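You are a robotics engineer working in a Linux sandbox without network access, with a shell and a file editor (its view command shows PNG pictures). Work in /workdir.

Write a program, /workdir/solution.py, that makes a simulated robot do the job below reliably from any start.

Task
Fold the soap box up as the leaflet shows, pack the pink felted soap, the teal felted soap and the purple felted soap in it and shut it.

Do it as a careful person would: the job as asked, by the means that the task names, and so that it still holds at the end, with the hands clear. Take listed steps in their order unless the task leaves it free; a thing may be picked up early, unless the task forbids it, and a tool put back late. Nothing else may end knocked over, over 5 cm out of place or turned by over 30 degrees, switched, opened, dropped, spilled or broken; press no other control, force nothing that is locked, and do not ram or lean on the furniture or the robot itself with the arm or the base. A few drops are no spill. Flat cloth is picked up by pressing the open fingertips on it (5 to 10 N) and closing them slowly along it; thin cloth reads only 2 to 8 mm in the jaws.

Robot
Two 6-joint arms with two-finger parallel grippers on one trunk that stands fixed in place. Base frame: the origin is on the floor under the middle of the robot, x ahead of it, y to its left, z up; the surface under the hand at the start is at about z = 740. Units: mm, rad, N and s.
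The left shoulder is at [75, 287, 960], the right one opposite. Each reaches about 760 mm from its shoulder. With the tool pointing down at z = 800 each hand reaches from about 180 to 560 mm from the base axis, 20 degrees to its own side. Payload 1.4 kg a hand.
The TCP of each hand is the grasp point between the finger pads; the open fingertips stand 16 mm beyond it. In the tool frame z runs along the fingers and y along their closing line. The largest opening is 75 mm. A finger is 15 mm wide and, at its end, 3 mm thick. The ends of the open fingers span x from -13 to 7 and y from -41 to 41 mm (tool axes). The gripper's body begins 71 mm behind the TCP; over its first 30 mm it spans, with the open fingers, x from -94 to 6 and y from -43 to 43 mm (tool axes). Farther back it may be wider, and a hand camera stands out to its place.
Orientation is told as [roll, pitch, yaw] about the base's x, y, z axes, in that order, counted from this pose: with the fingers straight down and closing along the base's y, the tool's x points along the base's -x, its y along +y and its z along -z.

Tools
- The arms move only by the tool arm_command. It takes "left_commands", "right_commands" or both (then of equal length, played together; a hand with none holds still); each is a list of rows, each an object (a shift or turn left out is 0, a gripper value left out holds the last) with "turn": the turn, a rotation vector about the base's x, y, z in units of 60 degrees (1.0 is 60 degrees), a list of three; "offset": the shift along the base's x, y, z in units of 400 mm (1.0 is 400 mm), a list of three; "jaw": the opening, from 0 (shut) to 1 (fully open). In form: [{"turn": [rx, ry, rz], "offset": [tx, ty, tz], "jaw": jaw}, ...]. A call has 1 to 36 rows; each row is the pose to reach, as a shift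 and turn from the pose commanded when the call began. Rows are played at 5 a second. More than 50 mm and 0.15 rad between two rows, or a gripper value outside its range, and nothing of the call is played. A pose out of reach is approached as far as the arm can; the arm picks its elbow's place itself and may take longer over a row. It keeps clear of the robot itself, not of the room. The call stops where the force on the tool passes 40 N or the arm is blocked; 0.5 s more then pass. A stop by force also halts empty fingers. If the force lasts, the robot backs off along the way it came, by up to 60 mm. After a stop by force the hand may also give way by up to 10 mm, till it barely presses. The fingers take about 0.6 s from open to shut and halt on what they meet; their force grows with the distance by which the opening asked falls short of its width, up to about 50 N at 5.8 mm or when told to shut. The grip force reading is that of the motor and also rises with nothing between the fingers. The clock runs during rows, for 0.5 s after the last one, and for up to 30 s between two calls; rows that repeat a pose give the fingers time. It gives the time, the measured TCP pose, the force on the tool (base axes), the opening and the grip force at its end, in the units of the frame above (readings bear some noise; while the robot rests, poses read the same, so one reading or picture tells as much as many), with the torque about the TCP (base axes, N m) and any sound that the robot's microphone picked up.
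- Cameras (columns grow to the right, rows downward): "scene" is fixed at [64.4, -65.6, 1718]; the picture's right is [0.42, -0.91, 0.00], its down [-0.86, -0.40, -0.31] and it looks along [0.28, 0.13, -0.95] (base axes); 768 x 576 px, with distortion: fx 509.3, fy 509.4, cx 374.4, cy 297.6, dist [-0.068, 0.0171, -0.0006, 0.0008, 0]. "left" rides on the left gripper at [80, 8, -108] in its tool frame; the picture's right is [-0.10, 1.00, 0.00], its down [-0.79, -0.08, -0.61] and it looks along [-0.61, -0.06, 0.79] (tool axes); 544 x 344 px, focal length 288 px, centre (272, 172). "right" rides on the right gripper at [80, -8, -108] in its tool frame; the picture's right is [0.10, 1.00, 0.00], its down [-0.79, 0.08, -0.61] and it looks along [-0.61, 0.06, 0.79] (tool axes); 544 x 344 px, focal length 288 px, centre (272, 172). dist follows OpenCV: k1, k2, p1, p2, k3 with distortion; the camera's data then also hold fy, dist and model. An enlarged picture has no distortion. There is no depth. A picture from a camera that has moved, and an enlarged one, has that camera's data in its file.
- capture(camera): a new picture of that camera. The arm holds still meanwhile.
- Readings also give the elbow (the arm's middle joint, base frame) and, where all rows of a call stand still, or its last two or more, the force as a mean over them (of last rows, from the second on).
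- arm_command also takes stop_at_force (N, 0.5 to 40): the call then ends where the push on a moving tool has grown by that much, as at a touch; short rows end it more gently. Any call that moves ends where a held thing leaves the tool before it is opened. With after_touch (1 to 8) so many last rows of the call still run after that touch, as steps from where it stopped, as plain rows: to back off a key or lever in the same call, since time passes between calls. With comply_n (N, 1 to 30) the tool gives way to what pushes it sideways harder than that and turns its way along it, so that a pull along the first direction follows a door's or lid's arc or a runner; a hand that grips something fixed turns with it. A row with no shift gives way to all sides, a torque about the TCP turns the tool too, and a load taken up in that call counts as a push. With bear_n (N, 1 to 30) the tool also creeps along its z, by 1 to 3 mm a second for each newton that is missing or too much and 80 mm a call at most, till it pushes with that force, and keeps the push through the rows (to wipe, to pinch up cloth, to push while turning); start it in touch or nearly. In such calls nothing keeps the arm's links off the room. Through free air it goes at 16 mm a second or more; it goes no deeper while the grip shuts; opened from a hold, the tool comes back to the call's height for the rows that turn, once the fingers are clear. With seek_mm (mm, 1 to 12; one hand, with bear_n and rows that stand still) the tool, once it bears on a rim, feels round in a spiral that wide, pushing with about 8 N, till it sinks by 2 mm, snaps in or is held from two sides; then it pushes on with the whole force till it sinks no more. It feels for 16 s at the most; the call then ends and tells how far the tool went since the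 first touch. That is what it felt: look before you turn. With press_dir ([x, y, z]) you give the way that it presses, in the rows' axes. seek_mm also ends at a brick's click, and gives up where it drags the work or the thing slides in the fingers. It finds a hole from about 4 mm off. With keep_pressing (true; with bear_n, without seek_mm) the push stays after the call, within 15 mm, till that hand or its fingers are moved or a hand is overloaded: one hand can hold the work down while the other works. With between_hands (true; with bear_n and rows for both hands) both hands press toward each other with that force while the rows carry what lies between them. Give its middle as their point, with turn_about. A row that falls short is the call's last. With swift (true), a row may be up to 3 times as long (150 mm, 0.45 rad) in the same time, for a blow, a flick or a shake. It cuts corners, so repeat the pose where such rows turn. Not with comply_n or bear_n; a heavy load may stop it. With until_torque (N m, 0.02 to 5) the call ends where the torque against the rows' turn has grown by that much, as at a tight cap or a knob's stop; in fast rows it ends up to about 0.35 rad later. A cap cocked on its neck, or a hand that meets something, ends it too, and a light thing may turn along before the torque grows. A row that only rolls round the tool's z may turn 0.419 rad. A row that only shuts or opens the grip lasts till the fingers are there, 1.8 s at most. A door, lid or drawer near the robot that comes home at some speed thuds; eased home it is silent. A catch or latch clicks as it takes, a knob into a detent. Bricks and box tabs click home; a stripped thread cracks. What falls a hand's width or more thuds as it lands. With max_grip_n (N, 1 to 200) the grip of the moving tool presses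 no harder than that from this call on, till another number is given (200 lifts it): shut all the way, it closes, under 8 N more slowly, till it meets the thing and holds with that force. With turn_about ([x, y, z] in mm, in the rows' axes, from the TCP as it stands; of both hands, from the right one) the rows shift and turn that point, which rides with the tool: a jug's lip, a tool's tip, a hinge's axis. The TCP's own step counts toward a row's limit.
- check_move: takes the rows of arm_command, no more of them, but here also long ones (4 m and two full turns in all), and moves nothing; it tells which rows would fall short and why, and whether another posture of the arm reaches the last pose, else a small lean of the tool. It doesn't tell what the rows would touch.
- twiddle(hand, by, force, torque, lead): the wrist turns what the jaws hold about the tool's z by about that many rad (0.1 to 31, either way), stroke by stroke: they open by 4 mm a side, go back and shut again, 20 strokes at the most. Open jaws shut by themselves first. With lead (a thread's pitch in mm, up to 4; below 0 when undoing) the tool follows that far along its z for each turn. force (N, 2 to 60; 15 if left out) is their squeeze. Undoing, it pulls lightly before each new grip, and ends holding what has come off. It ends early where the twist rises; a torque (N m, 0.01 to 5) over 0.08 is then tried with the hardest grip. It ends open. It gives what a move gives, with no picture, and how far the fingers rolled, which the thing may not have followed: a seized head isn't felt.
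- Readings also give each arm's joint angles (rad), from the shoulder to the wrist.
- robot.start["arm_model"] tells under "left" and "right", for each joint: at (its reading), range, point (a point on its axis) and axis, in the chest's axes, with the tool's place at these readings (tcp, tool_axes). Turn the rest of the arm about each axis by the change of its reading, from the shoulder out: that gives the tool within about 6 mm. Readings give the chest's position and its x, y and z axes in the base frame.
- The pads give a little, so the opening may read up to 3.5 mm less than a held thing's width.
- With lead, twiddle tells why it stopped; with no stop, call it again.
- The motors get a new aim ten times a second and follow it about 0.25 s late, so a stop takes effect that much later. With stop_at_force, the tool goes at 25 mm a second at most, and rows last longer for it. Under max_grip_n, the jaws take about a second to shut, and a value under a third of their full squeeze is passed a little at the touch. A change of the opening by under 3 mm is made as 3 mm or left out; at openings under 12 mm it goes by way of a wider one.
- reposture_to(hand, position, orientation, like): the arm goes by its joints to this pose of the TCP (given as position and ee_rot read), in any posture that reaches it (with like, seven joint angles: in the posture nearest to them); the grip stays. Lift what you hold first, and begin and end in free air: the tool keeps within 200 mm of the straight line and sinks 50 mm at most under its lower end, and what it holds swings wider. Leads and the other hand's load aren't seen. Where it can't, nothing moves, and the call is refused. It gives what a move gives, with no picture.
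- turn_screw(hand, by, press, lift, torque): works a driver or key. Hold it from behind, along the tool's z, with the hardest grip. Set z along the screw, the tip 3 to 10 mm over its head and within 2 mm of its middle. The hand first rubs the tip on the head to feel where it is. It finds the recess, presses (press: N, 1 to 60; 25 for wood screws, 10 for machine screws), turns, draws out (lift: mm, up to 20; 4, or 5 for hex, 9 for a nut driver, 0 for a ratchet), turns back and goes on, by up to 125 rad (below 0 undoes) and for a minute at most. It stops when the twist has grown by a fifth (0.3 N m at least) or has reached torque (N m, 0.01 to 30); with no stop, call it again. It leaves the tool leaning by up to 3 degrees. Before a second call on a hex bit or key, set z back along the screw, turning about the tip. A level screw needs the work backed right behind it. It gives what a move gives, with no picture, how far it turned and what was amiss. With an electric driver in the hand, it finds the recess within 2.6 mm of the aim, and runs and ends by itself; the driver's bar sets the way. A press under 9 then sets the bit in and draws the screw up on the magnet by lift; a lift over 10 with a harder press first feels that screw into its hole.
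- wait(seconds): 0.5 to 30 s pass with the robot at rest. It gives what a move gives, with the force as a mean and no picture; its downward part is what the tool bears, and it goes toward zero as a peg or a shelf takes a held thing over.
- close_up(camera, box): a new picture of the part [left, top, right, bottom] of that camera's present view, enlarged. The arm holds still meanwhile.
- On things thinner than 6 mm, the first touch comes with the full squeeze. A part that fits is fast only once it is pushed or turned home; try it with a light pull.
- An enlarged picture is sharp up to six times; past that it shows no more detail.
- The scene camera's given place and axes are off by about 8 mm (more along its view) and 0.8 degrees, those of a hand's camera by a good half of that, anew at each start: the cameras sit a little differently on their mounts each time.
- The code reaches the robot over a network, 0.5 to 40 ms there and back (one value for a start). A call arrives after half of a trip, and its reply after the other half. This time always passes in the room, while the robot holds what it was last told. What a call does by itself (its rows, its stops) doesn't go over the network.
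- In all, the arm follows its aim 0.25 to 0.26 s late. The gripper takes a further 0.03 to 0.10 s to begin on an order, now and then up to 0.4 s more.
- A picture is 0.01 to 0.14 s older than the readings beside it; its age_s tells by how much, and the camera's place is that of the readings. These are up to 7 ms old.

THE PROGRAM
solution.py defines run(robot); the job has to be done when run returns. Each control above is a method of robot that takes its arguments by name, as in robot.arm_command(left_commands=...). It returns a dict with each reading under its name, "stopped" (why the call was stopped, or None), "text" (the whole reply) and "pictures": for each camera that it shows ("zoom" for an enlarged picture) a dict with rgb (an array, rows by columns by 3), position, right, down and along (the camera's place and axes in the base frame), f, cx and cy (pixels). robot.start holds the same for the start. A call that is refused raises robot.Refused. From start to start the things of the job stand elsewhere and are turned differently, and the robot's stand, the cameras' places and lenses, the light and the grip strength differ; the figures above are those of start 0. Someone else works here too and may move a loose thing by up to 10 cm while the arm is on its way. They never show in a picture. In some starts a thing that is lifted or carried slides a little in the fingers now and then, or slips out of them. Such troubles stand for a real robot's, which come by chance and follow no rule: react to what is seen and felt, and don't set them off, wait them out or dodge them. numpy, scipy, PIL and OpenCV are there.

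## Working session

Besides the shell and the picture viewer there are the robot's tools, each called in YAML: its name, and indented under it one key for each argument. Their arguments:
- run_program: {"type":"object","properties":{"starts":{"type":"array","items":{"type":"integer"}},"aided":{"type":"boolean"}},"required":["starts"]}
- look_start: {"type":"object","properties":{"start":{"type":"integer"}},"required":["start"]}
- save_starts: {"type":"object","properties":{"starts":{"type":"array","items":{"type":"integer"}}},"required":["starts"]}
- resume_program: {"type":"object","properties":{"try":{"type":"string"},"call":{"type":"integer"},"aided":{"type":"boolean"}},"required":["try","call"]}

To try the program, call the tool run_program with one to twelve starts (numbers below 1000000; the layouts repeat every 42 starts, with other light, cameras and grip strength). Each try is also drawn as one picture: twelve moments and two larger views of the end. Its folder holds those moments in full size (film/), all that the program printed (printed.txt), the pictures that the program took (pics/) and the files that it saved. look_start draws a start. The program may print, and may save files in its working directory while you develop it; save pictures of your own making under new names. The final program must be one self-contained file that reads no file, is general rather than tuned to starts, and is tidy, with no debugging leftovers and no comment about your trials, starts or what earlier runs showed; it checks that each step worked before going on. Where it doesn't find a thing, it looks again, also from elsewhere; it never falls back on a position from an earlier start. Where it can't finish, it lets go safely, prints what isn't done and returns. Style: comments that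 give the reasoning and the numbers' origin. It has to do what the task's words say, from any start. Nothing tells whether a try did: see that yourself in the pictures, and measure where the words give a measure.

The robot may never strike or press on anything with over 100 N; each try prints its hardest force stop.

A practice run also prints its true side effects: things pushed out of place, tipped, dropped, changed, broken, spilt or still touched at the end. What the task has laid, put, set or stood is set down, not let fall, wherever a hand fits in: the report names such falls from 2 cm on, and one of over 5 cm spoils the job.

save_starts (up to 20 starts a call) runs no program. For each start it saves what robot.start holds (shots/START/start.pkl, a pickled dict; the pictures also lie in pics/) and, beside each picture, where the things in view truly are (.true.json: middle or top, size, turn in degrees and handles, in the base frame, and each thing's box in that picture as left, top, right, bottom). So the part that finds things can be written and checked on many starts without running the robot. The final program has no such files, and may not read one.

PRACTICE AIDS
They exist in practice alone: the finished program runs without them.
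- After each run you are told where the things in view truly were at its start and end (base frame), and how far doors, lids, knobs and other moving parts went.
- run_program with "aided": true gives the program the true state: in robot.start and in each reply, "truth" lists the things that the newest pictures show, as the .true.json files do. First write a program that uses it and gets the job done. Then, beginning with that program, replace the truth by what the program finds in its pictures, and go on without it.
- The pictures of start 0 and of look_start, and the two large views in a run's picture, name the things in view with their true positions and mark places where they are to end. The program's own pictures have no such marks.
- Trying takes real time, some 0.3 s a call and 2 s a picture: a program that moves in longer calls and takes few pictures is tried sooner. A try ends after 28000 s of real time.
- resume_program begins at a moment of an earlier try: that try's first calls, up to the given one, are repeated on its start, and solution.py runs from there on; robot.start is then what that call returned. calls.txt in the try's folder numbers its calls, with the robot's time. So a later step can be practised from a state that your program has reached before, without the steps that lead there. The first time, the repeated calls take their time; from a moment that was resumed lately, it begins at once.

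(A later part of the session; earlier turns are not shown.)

```bash
cd /workdir; cat src/h_run*.py
```

```text
# ---------------------------------------------------------------- the job

ATTEMPTS = 10


def locate_box(rig):
    """Searches all the bench for the box, with the arms out of the way. Creases in doubt may stand at either end."""
    rig.park()
    try:
        return rig.observe(mm=25)
    except Mishap:
        view = rig.look("scene")
    shapes = [rig.box] + [rig.box.changed(dict(zip(names, np.atleast_1d(states[k]))))
                          for names, states in rig.unsure.items() for k in (0, len(states) // 2, -1)]
    spot, shape = max(((find_box(view, shape), shape) for shape in shapes), key=lambda pair: pair[0].quality)
    log('find_box', *spot)  #D
    if spot.quality < 0.5:
        raise Mishap("the box is not to be seen")
    rig.belief.put(Box(spot.xy, spot.yaw, shape.angles))
    rig.observe(mm=30, deg=6)


def calibrate(rig, hand):
    """Three looks at the blank, each with another roll of the wrist, tell the errors of an arm and its camera."""
    poses, views = viewpoints(rig, hand, rig.box.world([0, 0, 0])), []
    if len(poses) < 10:
        poses = viewpoints(rig, hand, rig.box.world([-80, -80 * SIDE[hand], 0]))
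    for share in (0.03, 0.5, 0.97):
        rig.travel(hand, poses[int(share * len(poses))], jaw=75)
        views.append(rig.look(hand))
    rig.gains[hand], tips = white_balance(views), finger_tips(views)
    if tips is not None:
        rig.belief.learn_mount(views[0], tips)
    for view in views:
        view.balance(rig.gains[hand])
        view.correct(rig.belief.state)
        view.cover(view.arms)
    poor = 0
    for view in views:
        belief, match = rig.belief.calibrated(view)
        log(' calibrate', hand, match * 100, np.degrees(belief.arm_errors(hand)[:6]), belief.arm_errors(hand)[6:9], rig.box.xy, tips is None)  #D
        poor += match < 0.65
        if match > 0.55:
            rig.believe(belief)
            view.correct(belief.state)
            rig.bare |= bare_bench(view)
    if poor > 1:
        raise Mishap("the blank is not where it was")
    # The robot's head and arms may hide the near part of the bench from the scene camera.
    for y in (150, 400) if hand == "left" else (-50,):
        poses = viewpoints(rig, hand, vec(BENCH["edge"] + 110, y, TABLE))
        for pose in poses[len(poses) // 4::len(poses) // 2 + 1]:
            rig.travel(hand, pose)
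            rig.bare |= bare_bench(rig.look(hand))
    rig.park(hand)


def find_fixtures(rig, view, margin=0):
    rig.bare |= bare_bench(view)
    leaflet, BENCH["edge"] = find_leaflet(view), bench_edge(view, bare_bench(view))
    log(' edge', BENCH["edge"], *leaflet)  #D
    if leaflet.quality > 0.6:
        rig.fixtures = leaflet_spheres(leaflet) + [0, 0, 0, margin]


def survey(rig):
    """Finds the blank and the leaflet, and calibrates the arms."""
    rig.believe(Belief())
    rig.park()
    view = rig.look("scene")
    rig.gains["scene"] = white_balance([view])
    view.balance(rig.gains["scene"])
    blank = find_box(view, rig.box)
    if blank.quality < 0.5:
        raise Mishap("the blank is not to be seen")
    rig.belief.put(Box(blank.xy, blank.yaw))
    # An arm that is not yet calibrated may be 25 mm off.
    find_fixtures(rig, view, 15)
    rig.observe(mm=30, deg=6)
    for hand in HANDS:
        calibrate(rig, hand)
    found, total = agreement(rig.box, [rig.overview()])
    if found < 0.55 * total:
        raise Mishap("the blank has been moved")
    view = rig.look("scene")
    find_fixtures(rig, view)
    bench = bench_map(view)
    rig.bare |= bench.drawn(bench.outlines(rig.box), bench.corner, rig.bare.shape) > 0


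def back_off(rig):
    """Lets go of the card and takes both hands out of the way, as far as that can be done."""
    hands = sorted(HANDS, key=lambda hand: hand in rig.holding)
    rig.holding.clear()
    for hand in hands:
        if rig.pose(hand).x[2] < TABLE + 230:
            with contextlib.suppress(Mishap, rig.robot.Refused):
                rig.move(hand, rig.pose(hand))
                # A fold springs open between the fingers, and would ride along in jaws that are less than 60 mm apart.
                draw_out(rig, hand, np.clip(rig.opening(hand) + 16, 60 * (rig.opening(hand) > 1), 75), 45, 20)
    for hand in HANDS * 2:
        with contextlib.suppress(Mishap, rig.robot.Refused):
            rig.park(hand)


def persist(rig, step, *arguments):
    """Does a step; after a mishap it backs off, finds the box again and goes on from what it sees."""
    for attempt in range(ATTEMPTS):
        try:
            if attempt and step is not survey:
                locate_box(rig)
            return step(rig, *arguments)
        except Exception as mishap:
            # A refused call or a fit that breaks down on a poor picture is met in the same way.
            reason = mishap
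            if not isinstance(mishap, (Mishap, rig.robot.Refused)): log('CRASH', traceback.format_exc()[-900:])  #D
            rig.mishaps += 1
            log('MISHAP', rig.robot.n, str(mishap)[:200])  #D
            back_off(rig)
    raise GiveUp(reason)


STEPS = [("finding the blank", survey),
         ("the side walls", fold_sides),
         *((f"the {side} {end} ear", fold_ear, f"{side} {end} ear") for end in ("front", "back") for side in ("far", "near")),
         ("the front wall", fold_front),
         ("the back wall", fold_back),
         *((f"the {side} wing", fold_upright, side + " wing") for side in ("near", "far")),
         ("the flap", fold_flap),
         ("packing the soaps", pack),
         ("shutting the lid", shut)]


def run(robot):
    return dev_run(robot, globals())  #D
    rig = Rig(robot)
    for done, (_, *step) in enumerate(STEPS):
        try:
            persist(rig, *step)
        except GiveUp as reason:
            print(f"Stopped because {reason}. Not done: {', '.join(name for name, *_ in STEPS[done:])}.")
            return
    back_off(rig)
    print("The box is folded, packed and shut.")
```

```bash
cd /workdir; cat src/g_pack*.py
```

```text
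# ---------------------------------------------------------------- packing

# Places (u, v, yaw) that leave room for the fingers between the soaps, and for wings and flap round them.
SEATS = [(0, 41, 0), (35, -29, 90), (-35, -29, 90)]


class Grasp:
    """Poses across a soap's short side. The hand leans along the soap; the fingers may roll a little across it."""

    def __init__(self, hand, flip, lean, rolls, turned):
        self.hand, self.flip, self.lean, self.rolls, self.turned = hand, flip, lean, rolls, turned

    def pose(self, xy, yaw, roll, z):
        R = turn(EZ, yaw) @ turn(EX, roll) @ turn(EY, self.lean) @ aim(-EZ, EY * self.flip)
        return Pose([*xy, z], R, (0, 0, 10))

    def take(self, spot, up=0):
        return self.pose(spot.xy, spot.yaw, self.rolls[0], spot.z + up)

    def put(self, box, seat, up=0):
        return self.pose(box.world([*seat[:2], 0])[:2], box.yaw + seat[2] + self.turned, self.rolls[1], SOAP_Z + up)


def plan_grasp(box, fixtures, spot, seat, hands=HANDS, misses=0):
    """A grasp that suits where a soap lies and its seat, or the one of them that is given.

    To a hand the soap may prove to lie nearer or farther than to the scene camera, the more so after `misses`.
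    """
    def poses(grasp):
        ends = [grasp.put(box, seat)] if seat else []
        if spot:
            slack = 10 + 10 * misses if spot.xy[0] > 330 else -6
            ends.append(grasp.take(spot).shifted(slack * unit([*(spot.xy - shoulder(grasp.hand)[:2]), 0])))
        return [pose for end in ends for pose in (end, end.shifted(EZ * 80), end.withdrawn(80))]

    options = [(abs(lean) / 6 + (abs(a) + abs(b)) / 3 + 4 * (hand == "left"), hand, Grasp(hand, flip, lean, (a, b), turned))
               for hand, flip, lean, a, b, turned in itertools.product(
                   hands, (1, -1), (0, 10, -10, 15, -15, 20, -20, 26, -26, 34, -34), (0, 8, -8), (0, 8, -8), (0, 180))]
    # The baskets on the bench are 50 mm high, the soaps on their tray 27.
    return choose(options, poses, np.vstack([fixtures, card_spheres(box)]), 62, floor=46 - 5 * misses)


def grasp_for(rig, colour, spot, seat):
    return plan_grasp(rig.box, rig.fixtures, spot, seat, misses=rig.futile[colour] % 4)


def locate_soaps(rig):
    """Looks for the soaps with the scene camera, then with the hands' cameras over the box and the bench."""
    rig.park()
    view, spots = rig.look("scene"), dict.fromkeys(SOAPS, Spot(0, None, 0))
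    for x, y in [(330, -200), rig.box.xy, *itertools.product((560, 330), (-100, -380, 250)), (None, None)]:
        spots = {colour: max(spot, spot_soap(view, colour), key=lambda s: s.quality) for colour, spot in spots.items()}
        if x is None or min(spot.quality for spot in spots.values()) > 0.5:
            break
        hand = "right" if y < 100 else "left"
        if poses := viewpoints(rig, hand, vec(x, y, TABLE)):
            rig.park(OTHER[hand])
            rig.travel(hand, poses[len(poses) // 2])
            view = rig.look(hand)
    log('  spots', *[(round(s.quality * 100), s.xy, round(s.z)) for s in spots.values()])  #D
    for colour, spot in spots.items():
        if spot.quality < 0.36:
            raise Mishap("the " + colour + " soap is not to be seen")
    return spots


def look_at_soap(rig, hand, colour, spot):
    """The soap as the hand's camera has it, with the yaw that is nearest to the expected one."""
    found = find_soap(rig.look(hand), colour, spot.z, spot.xy)
    found = found._replace(yaw=spot.yaw + (found.yaw - spot.yaw + 90) % 180 - 90)
    log('  soap', colour, found.quality * 100, found.xy, found.yaw, 'expected', spot.xy, spot.yaw, [(t['centre'], t['yaw']) for n, t in rig.robot.new.items() if colour in n])  #D
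    return found


def draw_nearer(rig, colour, spot):
    """The shut fingers hook a soap that is too far for a grasp: pressed from above, it would take the tray along."""
    way, out = turn(EZ, spot.yaw) @ EY, vec(*spot.xy - shoulder("right")[:2], 0)
    way = way * np.sign(way @ out) if abs(way @ unit(out)) > 0.8 else unit(out)

    def poses(site, at=spot):
        R = aim(way * sin(site[0]) - EZ * cos(site[0]), way * site[1])
        behind = Pose(vec(*at.xy, at.z - 1) + way * 38, R)
        # A grasp reaches 550 mm from the shoulder.
        return [behind.shifted(EZ * 60), behind.shifted(EZ * 24), behind, behind.shifted(way * min(525 - way @ out, -40))]

    options = [(tilt / 10, "right", (tilt, flip)) for tilt in (30, 37, 44, 51, 58) for flip in (1, -1)]
    site = feasible(choose(options, poses, rig.fixtures, 0), "the " + colour + " soap").site
    rig.travel("right", poses(site)[0], jaw=0)
    found = look_at_soap(rig, "right", colour, spot)
    if found.quality < 0.3 or np.linalg.norm(found.xy - spot.xy) > 30:
        return
    _, over, behind, end = poses(site, found)
    rig.move("right", over, speed=6)
    rig.settle("right", 1.5)
    rig.move("right", behind, end, speed=6)
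    rig.move("right", end.shifted(way * 14 + EZ * 10), end.shifted(way * 14 + EZ * 50))


def set_down(rig, hand, pose):
    """Returns whether the soap was held to the end. Leaving along the fingers keeps it in the hand's picture."""
    rig.move(hand, pose.shifted(EZ * 10))
    rig.settle(hand, 1.5)
    rig.move(hand, pose.shifted(-EZ), speed=6)
    kept = rig.opening(hand) > 35
    if kept:
        rig.grip(hand, 57)
    rig.move(hand, pose.withdrawn(80), speed=15)
    return kept


def move_soap(rig, colour, spot, seat):
    """Takes a soap to its seat; returns whether it is seen to lie there."""
    plan = grasp_for(rig, colour, spot, seat)
    rig.futile[colour] += 1
    _, hand, grasp, _ = feasible(plan, "the " + colour + " soap")
    rig.park(OTHER[hand])
    rig.travel(hand, grasp.take(spot).withdrawn(80), jaw=66)
    found = look_at_soap(rig, hand, colour, spot)
    if (found.quality < 0.3 or np.linalg.norm(found.xy - spot.xy) > 40 or abs(found.yaw - spot.yaw) > 25
            or ease(hand, [grasp.take(found, up) for up in (0, 80)], rig.fixtures)[0] < -6):
        return False
    rig.move(hand, grasp.take(found, 30))
    rig.settle(hand, 1.5)
    rig.move(hand, grasp.take(found), speed=8)
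    # A finger that has landed on the soap stays up to 17 mm high. Felt gives: the gripped soap reads 46 to 48 mm.
    high = rig.pose(hand, (0, 0, 10)).x[2] - found.z
    if high > min(4 + 3 * rig.futile[colour], 15) or not 40 < rig.grip(hand, 0, 30, rows=6) < 56:
        draw_out(rig, hand, 66, 0, 70)
        return False
    rig.futile[colour] = 0
    try:
        rig.move(hand, grasp.take(found, 80))
        if rig.opening(hand) > 35:
            rig.travel(hand, grasp.put(rig.box, seat, 80), carrying=True)
        if rig.opening(hand) < 35:
            return False
        rig.observe(hand)
        # The soap may have slid in the fingers. The flatter the camera looks, the more a slide down looks like one along.
        pose, here = grasp.put(rig.box, seat), rig.pose(hand, (0, 0, 10)).x
        held = look_at_soap(rig, hand, colour, Spot(0, here[:2], rig.box.yaw + seat[2], here[2]))
        length = turn(EZ, rig.box.yaw + seat[2]) @ EX
        slid = np.clip((held.xy - here[:2]) @ length[:2], -25, 25) * (held.quality > 0.45) * (pose.R[2] @ SIGHT) ** 2
        kept = set_down(rig, hand, pose.shifted(-length * slid))
    except Mishap:
        if 35 < rig.opening(hand) and rig.jaw[hand] == 0:
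            rig.travel(hand, grasp.take(found, 80), carrying=True)
            set_down(rig, hand, grasp.take(found))
        raise
    placed = look_at_soap(rig, hand, colour, Spot(0, pose.x[:2], rig.box.yaw + seat[2]))
    return kept and placed.quality > 0.28 and np.linalg.norm(placed.xy - pose.x[:2]) < 13


def next_place(rig, colour, spots, seat):
    """The seat; or, if no grasp suits both ends of the way, a place at which the grasp can be changed."""
    box, spot = rig.box, spots[colour]

    def margin(start, end):
        return grasp_for(rig, colour, start, end).margin

    def stops():
        if not rig.seated:
            yield from SEATS[:0:-1]
        room = free_bench(rig.look("scene"), box, rig.bare)
        taken = np.vstack([card_points(box)[:, :2], *(other.xy for other in spots.values())])
        places = [vec(x, y) for x, y in itertools.product(range(330, 511, 45), range(-340, 1, 48))]
        places = [xy for xy in places if xy[0] > BENCH["edge"] + 70 and room(xy[None]) > 70 and cdist([xy], taken).min() > 105]
        for xy in sorted(places, key=lambda xy: np.linalg.norm(xy - [400, -130]))[:5]:
            yield from ((*box.local([*xy, 0])[:2], yaw) for yaw in (90, 45, 135, 0))

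    best, top = seat, margin(spot, seat)
    for stop in stops() if top < 4 else ():
        there = Spot(1, box.world([*stop[:2], 0])[:2], box.yaw + stop[2])
        if np.linalg.norm(there.xy - spot.xy) > 30 and (first := margin(spot, stop)) > top + 3:
            both = min(first, margin(there, seat)) - 3
            best, top = (stop, both) if both > top else (best, top)
        if top >= 4:
            break
    return best


def pack(rig):
    """Nearest first, which clears the tray for sliding the farther ones; one that lies askew in the box before all."""
    def margin(colour, seat):
        return grasp_for(rig, colour, spots[colour], seat).margin

    last = None
    for _ in range(14):
        make_room(rig, room_to_finish)
        spots = locate_soaps(rig)
        in_box = {colour: abs(rig.box.local([*spot.xy, 0])[:2]).max() < 70 for colour, spot in spots.items()}
        rig.seated = {colour: seat for colour, seat in rig.seated.items() if in_box[colour]}
        if len(rig.seated) == len(SOAPS):
            return
        last = colour = min((colour for colour in SOAPS if colour not in rig.seated), key=lambda colour: (
            not in_box[colour], colour != last, np.linalg.norm(spots[colour].xy - shoulder("right")[:2])))
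        if spots[colour].xy[0] > 500 and margin(colour, None) < 6:
            draw_nearer(rig, colour, spots[colour])
            continue
        free = [seat for seat in SEATS if seat not in rig.seated.values()]
        seat = free[0] if free[0] == SEATS[0] else max(free, key=lambda seat: min(margin(colour, seat), ENOUGH))
        place = next_place(rig, colour, spots, seat)
        if move_soap(rig, colour, spots[colour], place) and place == seat:
            rig.seated[colour] = seat
    raise Mishap("the soaps will not go in")


# ---------------------------------------------------------------- shutting

SHUT = {"back": 88, "lid": 93, "flap": 87}
# A lid that is let go springs back to anywhere between the table and upright.
LID_ASTRAY = {BACK: [(back, lid) for back in between(0, 90) for lid in (back / 8, back / 2, back)]
              + [(90, lid) for lid in between(12, 60)], ("flap",): between(15, 90)}


def lever(hinge, box, angle, force=0):
    """The shut fingers are behind the lid, which has swung by this angle; first the back wall turns, then the lid."""
    reach = np.interp(angle, [125, 160], [140, 65])
    place = vec(0, CARD / 2) + WALL * heading(min(angle, 90)) + reach * heading(angle) + 2.5 * heading(angle - 90)
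    roll, lean = (np.interp(angle, [30, 90, 160], keys) for keys in ([-58, -40, -45], [-42, -28, -15]))
    return hinge.tip(box, place, roll, 0, 0, heading(angle + 90) * force * 140 / reach, lean + hinge.lean)


def behind(hinge, box, outside, up, press=0):
    """The shut fingers stand on the table this far behind the back wall, as a stop for the box."""
    return hinge.tip(box, (-outside, up), -18, 0, 0, (0, -press), hinge.lean - 10)


def on_lid(hinge, box, rise, back, roll, opening, force=(0, 0)):
    """One fingertip is on the lid, `back` mm behind the flap; the lid rises to the front by this angle."""
    place = vec(2 * HALF, WALL + CARD / 2) + (LID - back) * heading(rise) + CARD / 2 * heading(rise + 90)
    return hinge.tip(box, place, roll, opening, -1, force)


def tucking(hinge, box, rise, force=3):
    """The other finger meets the flap 18 mm below its crease and bends it in, so that its edge clears the front wall."""
    return on_lid(hinge, box, rise, 52, rise - 25, 50, -force * heading(rise))


def plan_lever(box, fixtures):
    def poses(hinge):
        return ([lever(hinge, box, 8).withdrawn(30), *(lever(hinge, box, a, 1.2) for a in (8, 30, 60, 90, 125, 160)),
                 behind(hinge, box, 6, 1.5, 12)])

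    return choose(hinges("back", ["left"], leans=(0, 10, -10, 20, -20, 32)), poses, fixtures, 0)


def plan_tuck(box, fixtures, back):
    def poses(hinge):
        return [on_lid(hinge, box, 20, 36, 0, 75).shifted(EZ * 50), tucking(hinge, box, 19), tucking(hinge, box, 9),
                on_lid(hinge, box, 0, 48, -1, 75, (0, -6))]

    other = [arm_spheres("left", pose.joints("left"), 0) for pose in (lever(back, box, 160), behind(back, box, 6, 1.5))]
    return choose(hinges("front", ["right"]), poses, np.vstack([fixtures, *other]), 70)


def room_to_finish(box, fixtures):
    """The margin of a place for all that remains once the wings are up."""
    margin, _, back, _ = plan_lever(box, fixtures)
    if margin < -20:
        return margin
    return min(margin, plan_tuck(box, fixtures, back).margin, plan_flap(box, fixtures).margin,
               *(plan_grasp(box, fixtures, None, seat, ["right"]).margin - 4 for seat in SEATS[1:]))


def swing_lid(rig, hinge):
    """Pushes the lid over until it is 20 degrees short of shut; the wings go inside the walls on the way."""
    box = rig.box
    R, t = box.placed()["lid"]
    start = max(a for a in range(1, 150) if a == 1 or (t - lever(hinge, box, a).x) @ R[:, 2] > 22)
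    first = lever(hinge, box, start)
    rig.travel("left", first.withdrawn(30), jaw=0)
    if rig.opening("left") > 1.2:
        raise Mishap("the fingers have caught the card")
    rig.unsure = dict(LID_ASTRAY)
    arc = [lever(hinge, box, a, 1.2) for a in np.linspace(start, 160, int((160 - start) / 5) + 2)[1:]]
    rig.move("left", first)
    # A finger that has not got under the lid shoves the box instead: after 45 degrees that shows.
    if start < 45:
        rig.move("left", *arc[:9], speed=15)
        if np.linalg.norm(rig.belief.shifted_to_fit([rig.overview()], ~MOVES_WITH["back"], 60, 6).box.xy - box.xy) > 18:
            raise Mishap("the lid does not come up")
        del arc[:9]
    rig.move("left", *arc, speed=15)
    rig.belief.angles |= {"back": 90, "lid": 70}


def check_lid(rig):
    rig.unsure = {("lid",): between(30, 80)}
    try:
        rig.observe("right")
    finally:
        rig.unsure = dict(LID_ASTRAY)
    if rig.box.angles["lid"] < 58:
        raise Mishap("the wings have caught on the walls")


def tuck_flap(rig, hinge, back):
    """The right hand takes the lid over and leads the flap in; the left one keeps the box from sliding."""
    box = rig.box
    rig.move("right", on_lid(hinge, box, 19, 36, 0, 75))
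    rig.settle("right", 1.5)
    here = rig.pose("left")
    rig.move("left", here, here.shifted(box.R @ [0, 10, 20]), behind(back, box, 20, 75), behind(back, box, 14, 10), speed=15)
    rig.settle("left")
    rig.move("left", *(behind(back, box, 6, 1.5, press) for press in (0, 4, 12)), speed=4)
    truth(rig, f'stop {hinge.felt(rig, "right")} {hinge.felt(rig, "right", 1)}', 'right')  #D
    keep(rig, 'stop')  #D
    for force in (3, 4, 5):
        rig.move("right", tucking(hinge, box, 19, force), jaw=50, speed=4)
        # The box slides until it meets the stop, and that takes the push away: the hand follows it.
        slid = (rig.pose("right", rig.goal["right"].at).x - rig.goal["right"].x) @ box.R @ EY
        box = Box(box.world([0, np.clip(slid - 2, 0, 14), 0])[:2], box.yaw, box.angles)
        rig.move("right", tucking(hinge, box, 19, force), speed=4)
        truth(rig, f'in {slid:.0f} {hinge.felt(rig, "right")} {hinge.felt(rig, "right", 1)}', 'right')  #D
        rig.move("right", *(tucking(hinge, box, rise, force) for rise in (16, 13, 10, 8)), speed=4)
        truth(rig, f'down {hinge.felt(rig, "right")} {hinge.felt(rig, "right", 1)}', 'right')  #D
        # A flap that stands on the front wall holds the finger up at 80 mm.
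        if hinge.felt(rig, "right")[1] < 77:
            break
    else:
        raise Mishap("the flap does not go in")
    rig.move("right", tucking(hinge, box, 8, 0), speed=6)
    rig.move("right", on_lid(hinge, box, 7, 48, -2, 75), jaw=75, speed=3)
    press_home(rig, hinge, box)
    draw_out(rig, "left", back=40)


def press_home(rig, hinge, box):
    rig.move("right", *(on_lid(hinge, box, 0, 48, -1, 75, (0, -press)) for press in (2, 6)), speed=4)
    truth(rig, f'home {hinge.felt(rig, "right")} {hinge.felt(rig, "right", 1)}', 'right')  #D
    rig.wait(3)
    rest = on_lid(hinge, box, 0, 48, -1, 75)
    rig.move("right", rest, rest.shifted(EZ * 35), speed=2)


def lid_offset(rig):
    """How far from its place (mm) the white print on the lid's front is seen; None if it is not seen.

    Open or shut, the box has the same outline. A lid that is 8 degrees short shows its print 7 mm aside.
    """
    rig.park()
    view, trial = rig.overview(), rig.belief.copy()
    trial.angles |= SHUT
    box = trial.followed([view], {}).box
    field = Map(view, box.xy, (120, 120), 1, TABLE + 41).search(
        "paper", [box.yaw], lambda yaw: [rectangle((-79, -20), (79, 20), yaw)], 6)
    log('print', field.quality * 100, box.local([*field.xy, 0])[:2])  #D
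    if field.quality > 0.3 and (offset := np.linalg.norm(field.xy - box.world([-2.5, -55, 0])[:2])) < 16:
        rig.belief.put(box)
        return offset


def shut(rig):
    for tries_left in (4, 3, 2, 1, 0):
        offset = lid_offset(rig)
        if offset is not None and offset < 7:
            return
        if not tries_left:
            raise Mishap("the lid does not stay shut")
        if offset is None and rig.box.angles["back"] + rig.box.angles["lid"] > 140:
            rig.belief.angles |= dict.fromkeys(BACK + ("flap",), 50)
            rig.unsure = dict(LID_ASTRAY)
            rig.observe()
        if lid_height(rig.box) < 18:
            fold_flap(rig, SOAP_SIZE[2] + 2)
        if rig.box.angles["back"] < 45:
            make_room(rig, room_to_finish)
        back = feasible(plan_lever(rig.box, rig.fixtures), "the lid").site
        hinge = feasible(plan_tuck(rig.box, rig.fixtures, back), "the flap").site
        if offset is None:
            swing_lid(rig, back)
        rig.travel("right", on_lid(hinge, rig.box, 20, 36, 0, 75).shifted(EZ * 50), jaw=75)
        if offset is None:
            check_lid(rig)
            tuck_flap(rig, hinge, back)
        else:
            rig.move("right", on_lid(hinge, rig.box, 15, 48, -1, 75))
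            press_home(rig, hinge, rig.box)
        rig.belief.angles |= SHUT
```

```bash
cd /workdir; cat lg2.sh; grep -n "" runs/102_start55/log.txt | tail -120 | cut -c1-200
```

```text
#!/bin/bash
# lg2.sh RUN fromRegex [width]
cat runs/$1/log.txt | sed -n "/$2/,\$p" | grep -v -e 'feel' -e 'left the tool' -e KEEP | sed "s/{'along'/{a/; s/'flip'/f/; s/'lean'/l/; s/'roll'/r/; s/ !top=90 !inner=90//; s/array//; s/; the commanded.*//; s/'//g" | cut -c1-${3:-150}
217:   feel l 0.3
218:   feel l 0.0
219:   feel l -0.2
220:   feel l 0.5
221:   feel l 0.9
222:   feel l 1.6
223:R near wing l 1 0 14 10N,11,12 10N,10,10 7N,9,8 8N,5,3 8N,1,-5
224:710   seen 389 213 -6 NW=41 !top=90 !inner=90 0.88 | (393 212 -6) NW=42
225:plan the near wing 11.3 left {'along': 200, 'flip': 1, 'lean': 0, 'roll': 27}
226:726   seen 389 212 -7 NW=67 !top=90 !inner=90 0.87 | (393 211 -7) NW=68
227:plan the near wing 9.4 left {'along': 200, 'flip': 1, 'lean': 0, 'roll': 35}
228:   feel l -0.4
229:   feel l -0.0
230:   feel l -0.4
231:737 flat 160 [40.1  3.9] [20.  10.8] (393 211 -7 tilt 6) NW=160
232:743   seen 389 212 -7 NW=96 !top=90 !inner=90 0.89 | (393 211 -7) NW=96
233:KEEP s8 call 743 cpu 35
234:STEP 9 the far wing
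235:plan the far wing 11.5 left {'along': 200, 'flip': 1, 'lean': 0, 'roll': 35}
236:746   seen 390 211 -7  !top=90 !inner=90 0.87 | (393 211 -7) 
237:   feel l 0.0
238:   feel l 0.6
239:   feel l -0.1
240:   feel l -0.8
241:   feel l -0.1
242:   feel l -0.2
243:   feel l 5.1
244:R far wing l 1 0 13 14N,11,12 11N,10,11 8N,8,8 7N,6,6 0N,9,-37
245:773   seen 389 212 -7 FW=20 !top=90 !inner=90 0.87 | (393 211 -7) FW=18
246:plan the far wing 11.1 left {'along': 200, 'flip': 1, 'lean': 0, 'roll': 35}
247:   feel l -1.4
248:   feel l 0.1
249:   feel l -1.0
250:   feel l 0.6
251:   feel l 0.3
252:   feel l -0.5
253:   feel l 0.2
254:R far wing l 1 0 13 7N,10,11 8N,9,9 8N,8,8 7N,5,3 6N,4,1
255:799   seen 391 211 -6 FW=34 !top=90 !inner=90 0.87 | (395 212 -6) FW=34
256:plan the far wing 5.3 left {'along': 200, 'flip': 1, 'lean': 0, 'roll': 35}
257:  TEXT 802 ['stopped in row 7 (left hand): the held thing left the tool']
258:814   seen 392 213 -6 FW=72 !top=90 !inner=90 0.88 | (396 213 -6) FW=72
259:plan the far wing 16.9 left {'along': 215, 'flip': 1, 'lean': 0, 'roll': 35}
260:   feel l -0.6
261:   feel l 0.3
262:   feel l -0.1
263:823 flat 160 [37.   3.4] [17.2 10.3] (396 214 -6 tilt 6) FW=156
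264:829   seen 391 213 -6 FW=93 !top=90 !inner=90 0.88 | (395 213 -6) FW=93
265:KEEP s9 call 829 cpu 41
266:STEP 10 the flap
267:plan the lid 10.8 left [{'along': 0, 'flip': 1, 'lean': 0, 'roll': 35}, [65, 8.125, 55.125]] {'tilt': 30, 'away': -120, 'spin': 180}
268:832   seen 390 213 -6  !top=90 !inner=90 0.88 | (395 213 -6) 
269:   feel r -0.8
270:853 lid up (395 213 -6) lid=7 flap=71
271:860   seen 390 211 -6 back=9 lid=2 flap=73 !top=90 !inner=90 0.87 | (395 213 -6) back=12 lid=-1
272:KEEP s10 call 860 cpu 43
273:STEP 11 packing the soaps
274:  spots (81, array([357., -69.]), 755) (59, array([438., -79.]), 755) (68, array([523., -89.]), 755)
275:plan the pink soap 23.0 left {'flip': -1, 'lean': 10, 'rolls': (0, 0), 'turned': 180}
276:  soap pink 79.0 [356. -78.] 82.5 expected [357. -69.] 82.5 [([362.0, -72.0, 755.0], -97.0)]
277:870   seen 390 212 -6  !top=90 !inner=90 0.84 | (395 213 -6) 
278:  soap pink 75.3 [389.3 252.1] -10.0 expected [391.3 253.1] -6.2 [([394.0, 255.0, 835.0], -6.0)]
279:  soap pink 81.1 [392.6 253. ] -7.5 expected [394.6 253. ] -6.2 [([397.0, 256.0, 754.0], -7.0)]
280:  spots (76, array([393., 256.]), 755) (59, array([438., -79.]), 755) (68, array([523., -89.]), 755)
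281:plan the teal soap 18.1 left {'flip': -1, 'lean': 26, 'rolls': (0, 0), 'turned': 0}
282:  soap teal 62.7 [440. -87.] 82.5 expected [438. -79.] 82.5 [([446.0, -82.0, 755.0], -97.0)]
283:894   seen 391 212 -6  !top=90 !inner=90 0.74 | (395 213 -6) 
284:  soap teal 49.3 [420.4 184.4] 85.0 expected [422.4 183.4] 83.8 [([427.0, 185.0, 834.0], -96.0)]
285:  soap teal 64.9 [420.5 181.3] 82.5 expected [422.5 179.3] 83.8 [([426.0, 181.0, 754.0], -96.0)]
286:  spots (75, array([393., 256.]), 755) (61, array([419., 183.]), 755) (68, array([523., -89.]), 755)
287:plan the purple soap 18.0 right {'flip': 1, 'lean': -26, 'rolls': (0, 0), 'turned': 0}
288:  soap purple 70.6 [524. -97.] 85.0 expected [523. -89.] 82.5 [([531.0, -92.0, 755.0], -97.0)]
289:918   seen 387 215 -7  !top=90 !inner=90 0.87 | (395 213 -6) 
290:  soap purple 58.0 [354.4 176.9] 90.0 expected [353.4 189.9] 83.5 [([363.0, 196.0, 827.0], -97.0)]
291:  soap purple 60.4 [357.2 200.9] 80.0 expected [349.2 189.9] 83.5 [([363.0, 197.0, 754.0], -99.0)]
292:  spots (74, array([394., 257.]), 755) (61, array([420., 182.]), 755) (73, array([360., 198.]), 755)
293:plan the purple soap 19.6 left {'flip': 1, 'lean': 0, 'rolls': (0, 0), 'turned': 0}
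294:  soap purple 79.0 [357. 195.] 82.5 expected [360. 198.] 80.0 [([363.0, 197.0, 754.0], -99.0)]
295:943   seen 389 210 -6  !top=90 !inner=90 0.82 | (395 213 -6) 
296:  soap purple 74.1 [349.2 189.8] 82.5 expected [349.2 189.8] 83.8 [([355.0, 192.0, 836.0], -97.0)]
297:  soap purple 73.9 [348.9 185.3] 82.5 expected [350.9 185.3] 83.8 [([355.0, 186.0, 754.0], -97.0)]
298:  spots (75, array([393., 256.]), 755) (61, array([419., 182.]), 755) (67, array([351., 188.]), 755)
299:KEEP s11 call 955 cpu 51
300:STEP 12 shutting the lid
301:print 14.1 [ 12.2 -48. ]
302:plan the lid 20.2 left {'along': 0, 'flip': 1, 'lean': 0, 'roll': 35}
303:plan the flap 17.9 right {'along': 0, 'flip': 1, 'lean': 28, 'roll': 35}
304:965   seen 392 213 -6 lid=70 !top=90 !inner=90 0.73 | (395 213 -6) back=91 lid=68
305:973 stop [53.  95.4] [-21.8  95.4] (395 213 -6) 
306:KEEP stop call 973 cpu 53
307:976 in 10 [78.6 96.2] [29.8 90.4] (396 217 -6) NBE=92 back=85 lid=71 flap=111
308:978 down [72.4 72.3] [25.5 57.4] (396 218 -6) NBE=89 lid=83 FBE=89 flap=114
309:982 home [70.4 57.4] [-4.5 54.7] (396 218 -6) back=90 lid=86 flap=36
310:print 13.7 [ 12.6 -46. ]
311:990   seen 390 218 -6 back=50 lid=51 flap=56 !NBE=103 !top=90 !inner=90 0.87 | (396 218 -6) near=89 back=50 lid=51 flap=57
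312:plan the lid 20.2 left {'along': 0, 'flip': 1, 'lean': 0, 'roll': 35}
313:plan the flap 17.2 right {'along': 0, 'flip': 1, 'lean': 28, 'roll': 35}
314:996   seen 398 197 -6 lid=37 !back=90 !top=90 !inner=90 !flap=56 0.39 | (400 178 -6) NBE=101 back=64 lid=62 far=89 FBE=100 flap=74 FW=92
315:MISHAP 996 the box is not as expected
316:1005   seen 394 221 -13 back=74 lid=72 flap=54 !top=90 !inner=90 0.34 | (388 169 -12) back=51 lid=52 FBE=93 flap=69
317:find_box 0.6 [384. -84.] -108 740.0
318:1007   seen 397 -53 -97 back=84 lid=87 flap=62 !top=90 !inner=90 0.45 | (388 169 -12) 
319:MISHAP 1007 the box is not as expected
320:1008   seen 397 -53 -97 back=84 lid=87 flap=62 !top=90 !inner=90 0.45 | (388 169 -12) 
321:find_box 0.6 [380. 156.] -9 740.0
322:1010   seen 381 168 -12 back=53 lid=50 flap=27 !top=90 !inner=90 0.84 | (388 169 -12) 
323:print 13.9 [-23.2 -44. ]
324:plan the lid 20.2 left {'along': 0, 'flip': 1, 'lean': 0, 'roll': 35}
325:plan the flap 15.5 right {'along': 0, 'flip': 1, 'lean': 0, 'roll': 35}
326:1017   seen 389 172 -20 lid=79 !back=90 !top=90 !inner=90 !flap=27 0.32 | (374 116 -19) NW=94 lid=70 FBE=95 flap=112 FW=89
327:MISHAP 1017 the box is not as expected
328:1026   seen 386 172 -20 back=95 lid=14 flap=42 !top=90 !inner=90 0.39 | (374 116 -19) back=48 lid=49 flap=69
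329:find_box 0.6 [400. 200.] 69 740.0
330:1028   seen 392 178 70 back=88 lid=42 flap=36 !top=90 !inner=90 0.37 | (374 116 -19) 
331:MISHAP 1028 the box is not as expected
332:1029   seen 391 179 70 back=87 lid=93 flap=87 !top=90 !inner=90 0.36 | (374 116 -19) 
333:find_box 0.6 [400. 196.] 69 740.0
334:1031   seen 391 178 70 back=88 lid=42 flap=42 !top=90 !inner=90 0.37 | (374 116 -19) 
335:MISHAP 1031 the box is not as expected
336:GIVEUP the box is not as expected
```

```bash
cd /workdir; cat tr.sh; ./tr.sh 102_start55 973 990 | cut -c1-230; for s in 43 53 58 62 63 64 68 69 51 61; do echo "== $s"; grep -E "^[0-9]+ (stop|in|down|home) " runs/102_start$s/log.txt | cut -c1-150; done
```

```text
#!/bin/bash
awk -v a=$2 -v b=$3 '$1>=a && $1<=b' /workdir/runs/$1/trace.txt | sed -E 's/ +/ /g; s/ goal/ g/; s/ turn/ t/; s/ push/ p/; s/ jaw/ j/; s/\.0 / /g'
974 tuck_flap r g 0 -18.5 85.9 off -0.5 9.9 7.8 t 1.8 -0.4 0.9 F 0 2.8 -1 p 0.1 1.8 -1.5 j 50/49.2 1N |3|
975 tuck_flap r g 0 -10.6 85.9 off -1.4 3.5 7.1 t 0.8 -0.2 0.3 F 0 2.8 -1 p 0.8 3.1 -2.2 j 50/49.2 1N |11|
977 tuck_flap r g -0 -15.8 65.2 off 1.3 3.1 4.1 t 0.6 -0.3 -0.2 F -0 3 -0.4 p -0.1 2.7 -0.7 j 50/49.2 2N |8|
979 tuck_flap r g -0 -15.8 65.2 off 2.2 2.2 2.7 t 0.8 -0.4 -0.3 F 0 0 0 p -0.5 -0.5 0.1 j 50/49.5 3N |1|
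980 tuck_flap r g -0 -20.1 63.8 off -0.6 5.9 5 t 1.1 -0.4 0.2 F 0 0 0 p 0.2 -0.5 -0.5 j 75/75 0N |13|
981 press_home r g 0 -21.1 49.7 off -2.7 5.1 4.4 t 1 -0.1 0.5 F 0 0 -6 p 0.7 -0.1 -6.7 j 75/75 0N |10|
985 press_home r g 0 -21.1 84.7 off -1 2.4 -1.7 t 0.1 -0.5 -0 F 0 0 0 p -0.2 -0.6 0.6 j 75/75 0N |6|
986 draw_out l g -3.7 105.5 62.2 off 0.2 1.7 -0.8 t -0.1 0.1 0.2 F 0 0 0 p -0 -0.3 0.3 j 0/0 36N |2|
== 43
1215 stop [52.7 92.6] [-21.8  92.6] (412 115 -3) lid=70
1218 in 4 [71.9 90.2] [23.1 84.5] (412 117 -2) NBE=91 back=85 flap=103 lid=74
1220 down [66.4 68.7] [19.6 54. ] (412 118 -2) FBE=89 lid=85
1224 home [58.7 45. ] [-15.8  44.2] (412 118 -2) NBE=94 back=90 flap=88 FBE=94 lid=92
== 53
1210 stop [52.7 93.9] [-21.9  93.7] (417 128 -4) lid=70
1213 in 9 [77. 91.] [28.3 85.1] (418 134 -4) NBE=89 back=85 lid=74 flap=105 FBE=89
1215 down [70.6 68.8] [23.7 54.1] (418 136 -3) lid=84
1219 home [64.4 45.3] [-10.6  44.4] (418 136 -3) back=90 lid=92 flap=88
== 58
1309 stop [54.  92.8] [-20.8  92.6] (386 121 -3) lid=70
1312 in 2 [69.9 85.7] [20.  80.2] (387 125 -3) NBE=92 back=86 lid=77 flap=84 FBE=92
1314 down [66.1 79.1] [18.4 63.4] (387 125 -3) NBE=90 lid=80 flap=89 FBE=90
1317 in 7 [76.7 89. ] [26.7 83.1] (387 125 -3) lid=74 flap=102
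1319 down [71.7 69. ] [23.7 54. ] (387 126 -3) lid=84
1323 home [59.4 45.1] [-15.4  45. ] (387 126 -3) NBE=92 back=90 lid=93 flap=87 FBE=92
== 62
977 stop [52.4 90.3] [-22.2  90.3] (395 129 -4) lid=70
980 in 3 [72.1 88. ] [22.2 82.3] (395 133 -4) NBE=93 back=86 lid=76 FBE=93 flap=94
982 down [65.8 67.3] [17.9 52.3] (395 134 -4) NBE=89 lid=85 FBE=89
986 home [55.8 44.7] [-19.2  44.5] (395 134 -4) NBE=91 back=89 lid=93 FBE=91 flap=87
== 63
1050 stop [53.4 91.6] [-21.2  91.3] (370 118 -3) 
1053 in 6 [75.  86.8] [26.  81.3] (370 122 -3) back=86 FBE=92 NBE=92 lid=74 flap=106
1055 down [69.1 64.6] [22.2 49.6] (371 122 -3) FBE=89 NBE=89 lid=85
1059 home [61.1 43. ] [-13.9  42.8] (371 122 -3) back=90 FBE=94 NBE=94 lid=92 flap=88
== 64
1044 stop [52.8 91.1] [-21.9  91. ] (378 114 -7) 
1047 in 5 [73.6 89.8] [23.9 84.2] (379 118 -7) NBE=91 back=85 lid=74 flap=101 FBE=91
1049 down [68.3 64.9] [20.6 50. ] (379 119 -7) NBE=89 lid=85 flap=106 FBE=89
1053 home [59.6 43.5] [-15.5  43. ] (379 119 -7) NBE=92 back=90 lid=93 flap=87 FBE=92
== 68
1171 stop [50.7 91.4] [-23.8  91.6] (371 119 7) 
1174 in 2 [68.9 87.7] [20.2 82.3] (370 119 7) flap=106
1176 down [64.1 66.7] [17.2 52.4] (370 119 7) lid=82
1180 home [57.  46.5] [-18.   45.3] (370 119 7) lid=92 flap=89
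== 69
985 stop [53.8 96.7] [-21.2  96.2] (416 123 -1) lid=68
988 in 9 [79.1 89.2] [29.1 83.2] (416 131 -1) NBE=91 back=86 lid=75 flap=98 FBE=91
990 down [74.  67.7] [25.9 52.4] (416 132 -1) NBE=89 lid=85 flap=101 FBE=89
994 home [66.8 45.5] [-8.2 43.9] (416 129 -1) NBE=93 back=91 lid=92 far=90 flap=89 FBE=93
== 51
1873 stop [53.2 91.4] [-21.3  91.4] (378 118 3) lid=71
1876 in 3 [71.  89.1] [21.1 83.6] (378 122 3) back=86 NBE=91 FBE=91 lid=75 flap=102
1878 down [65.1 68.3] [17.2 53.4] (378 122 3) NBE=89 FBE=89 lid=85
1882 home [59.  47.1] [-15.9  45.9] (378 121 3) back=90 NBE=92 far=90 FBE=92 lid=92 flap=88
== 61
1051 stop [52.7 92.8] [-22.4  93. ] (408 216 -7) 
1054 in 9 [79.4 94.5] [29.3 88.7] (408 219 -7) NBE=90 back=85 FBE=90 flap=112 lid=72
1056 down [72.7 71.5] [24.7 56. ] (409 220 -7) flap=114 lid=83
1060 home [68.6 58.4] [-6.5 56.1] (409 220 -7) back=90 flap=32 lid=86
```

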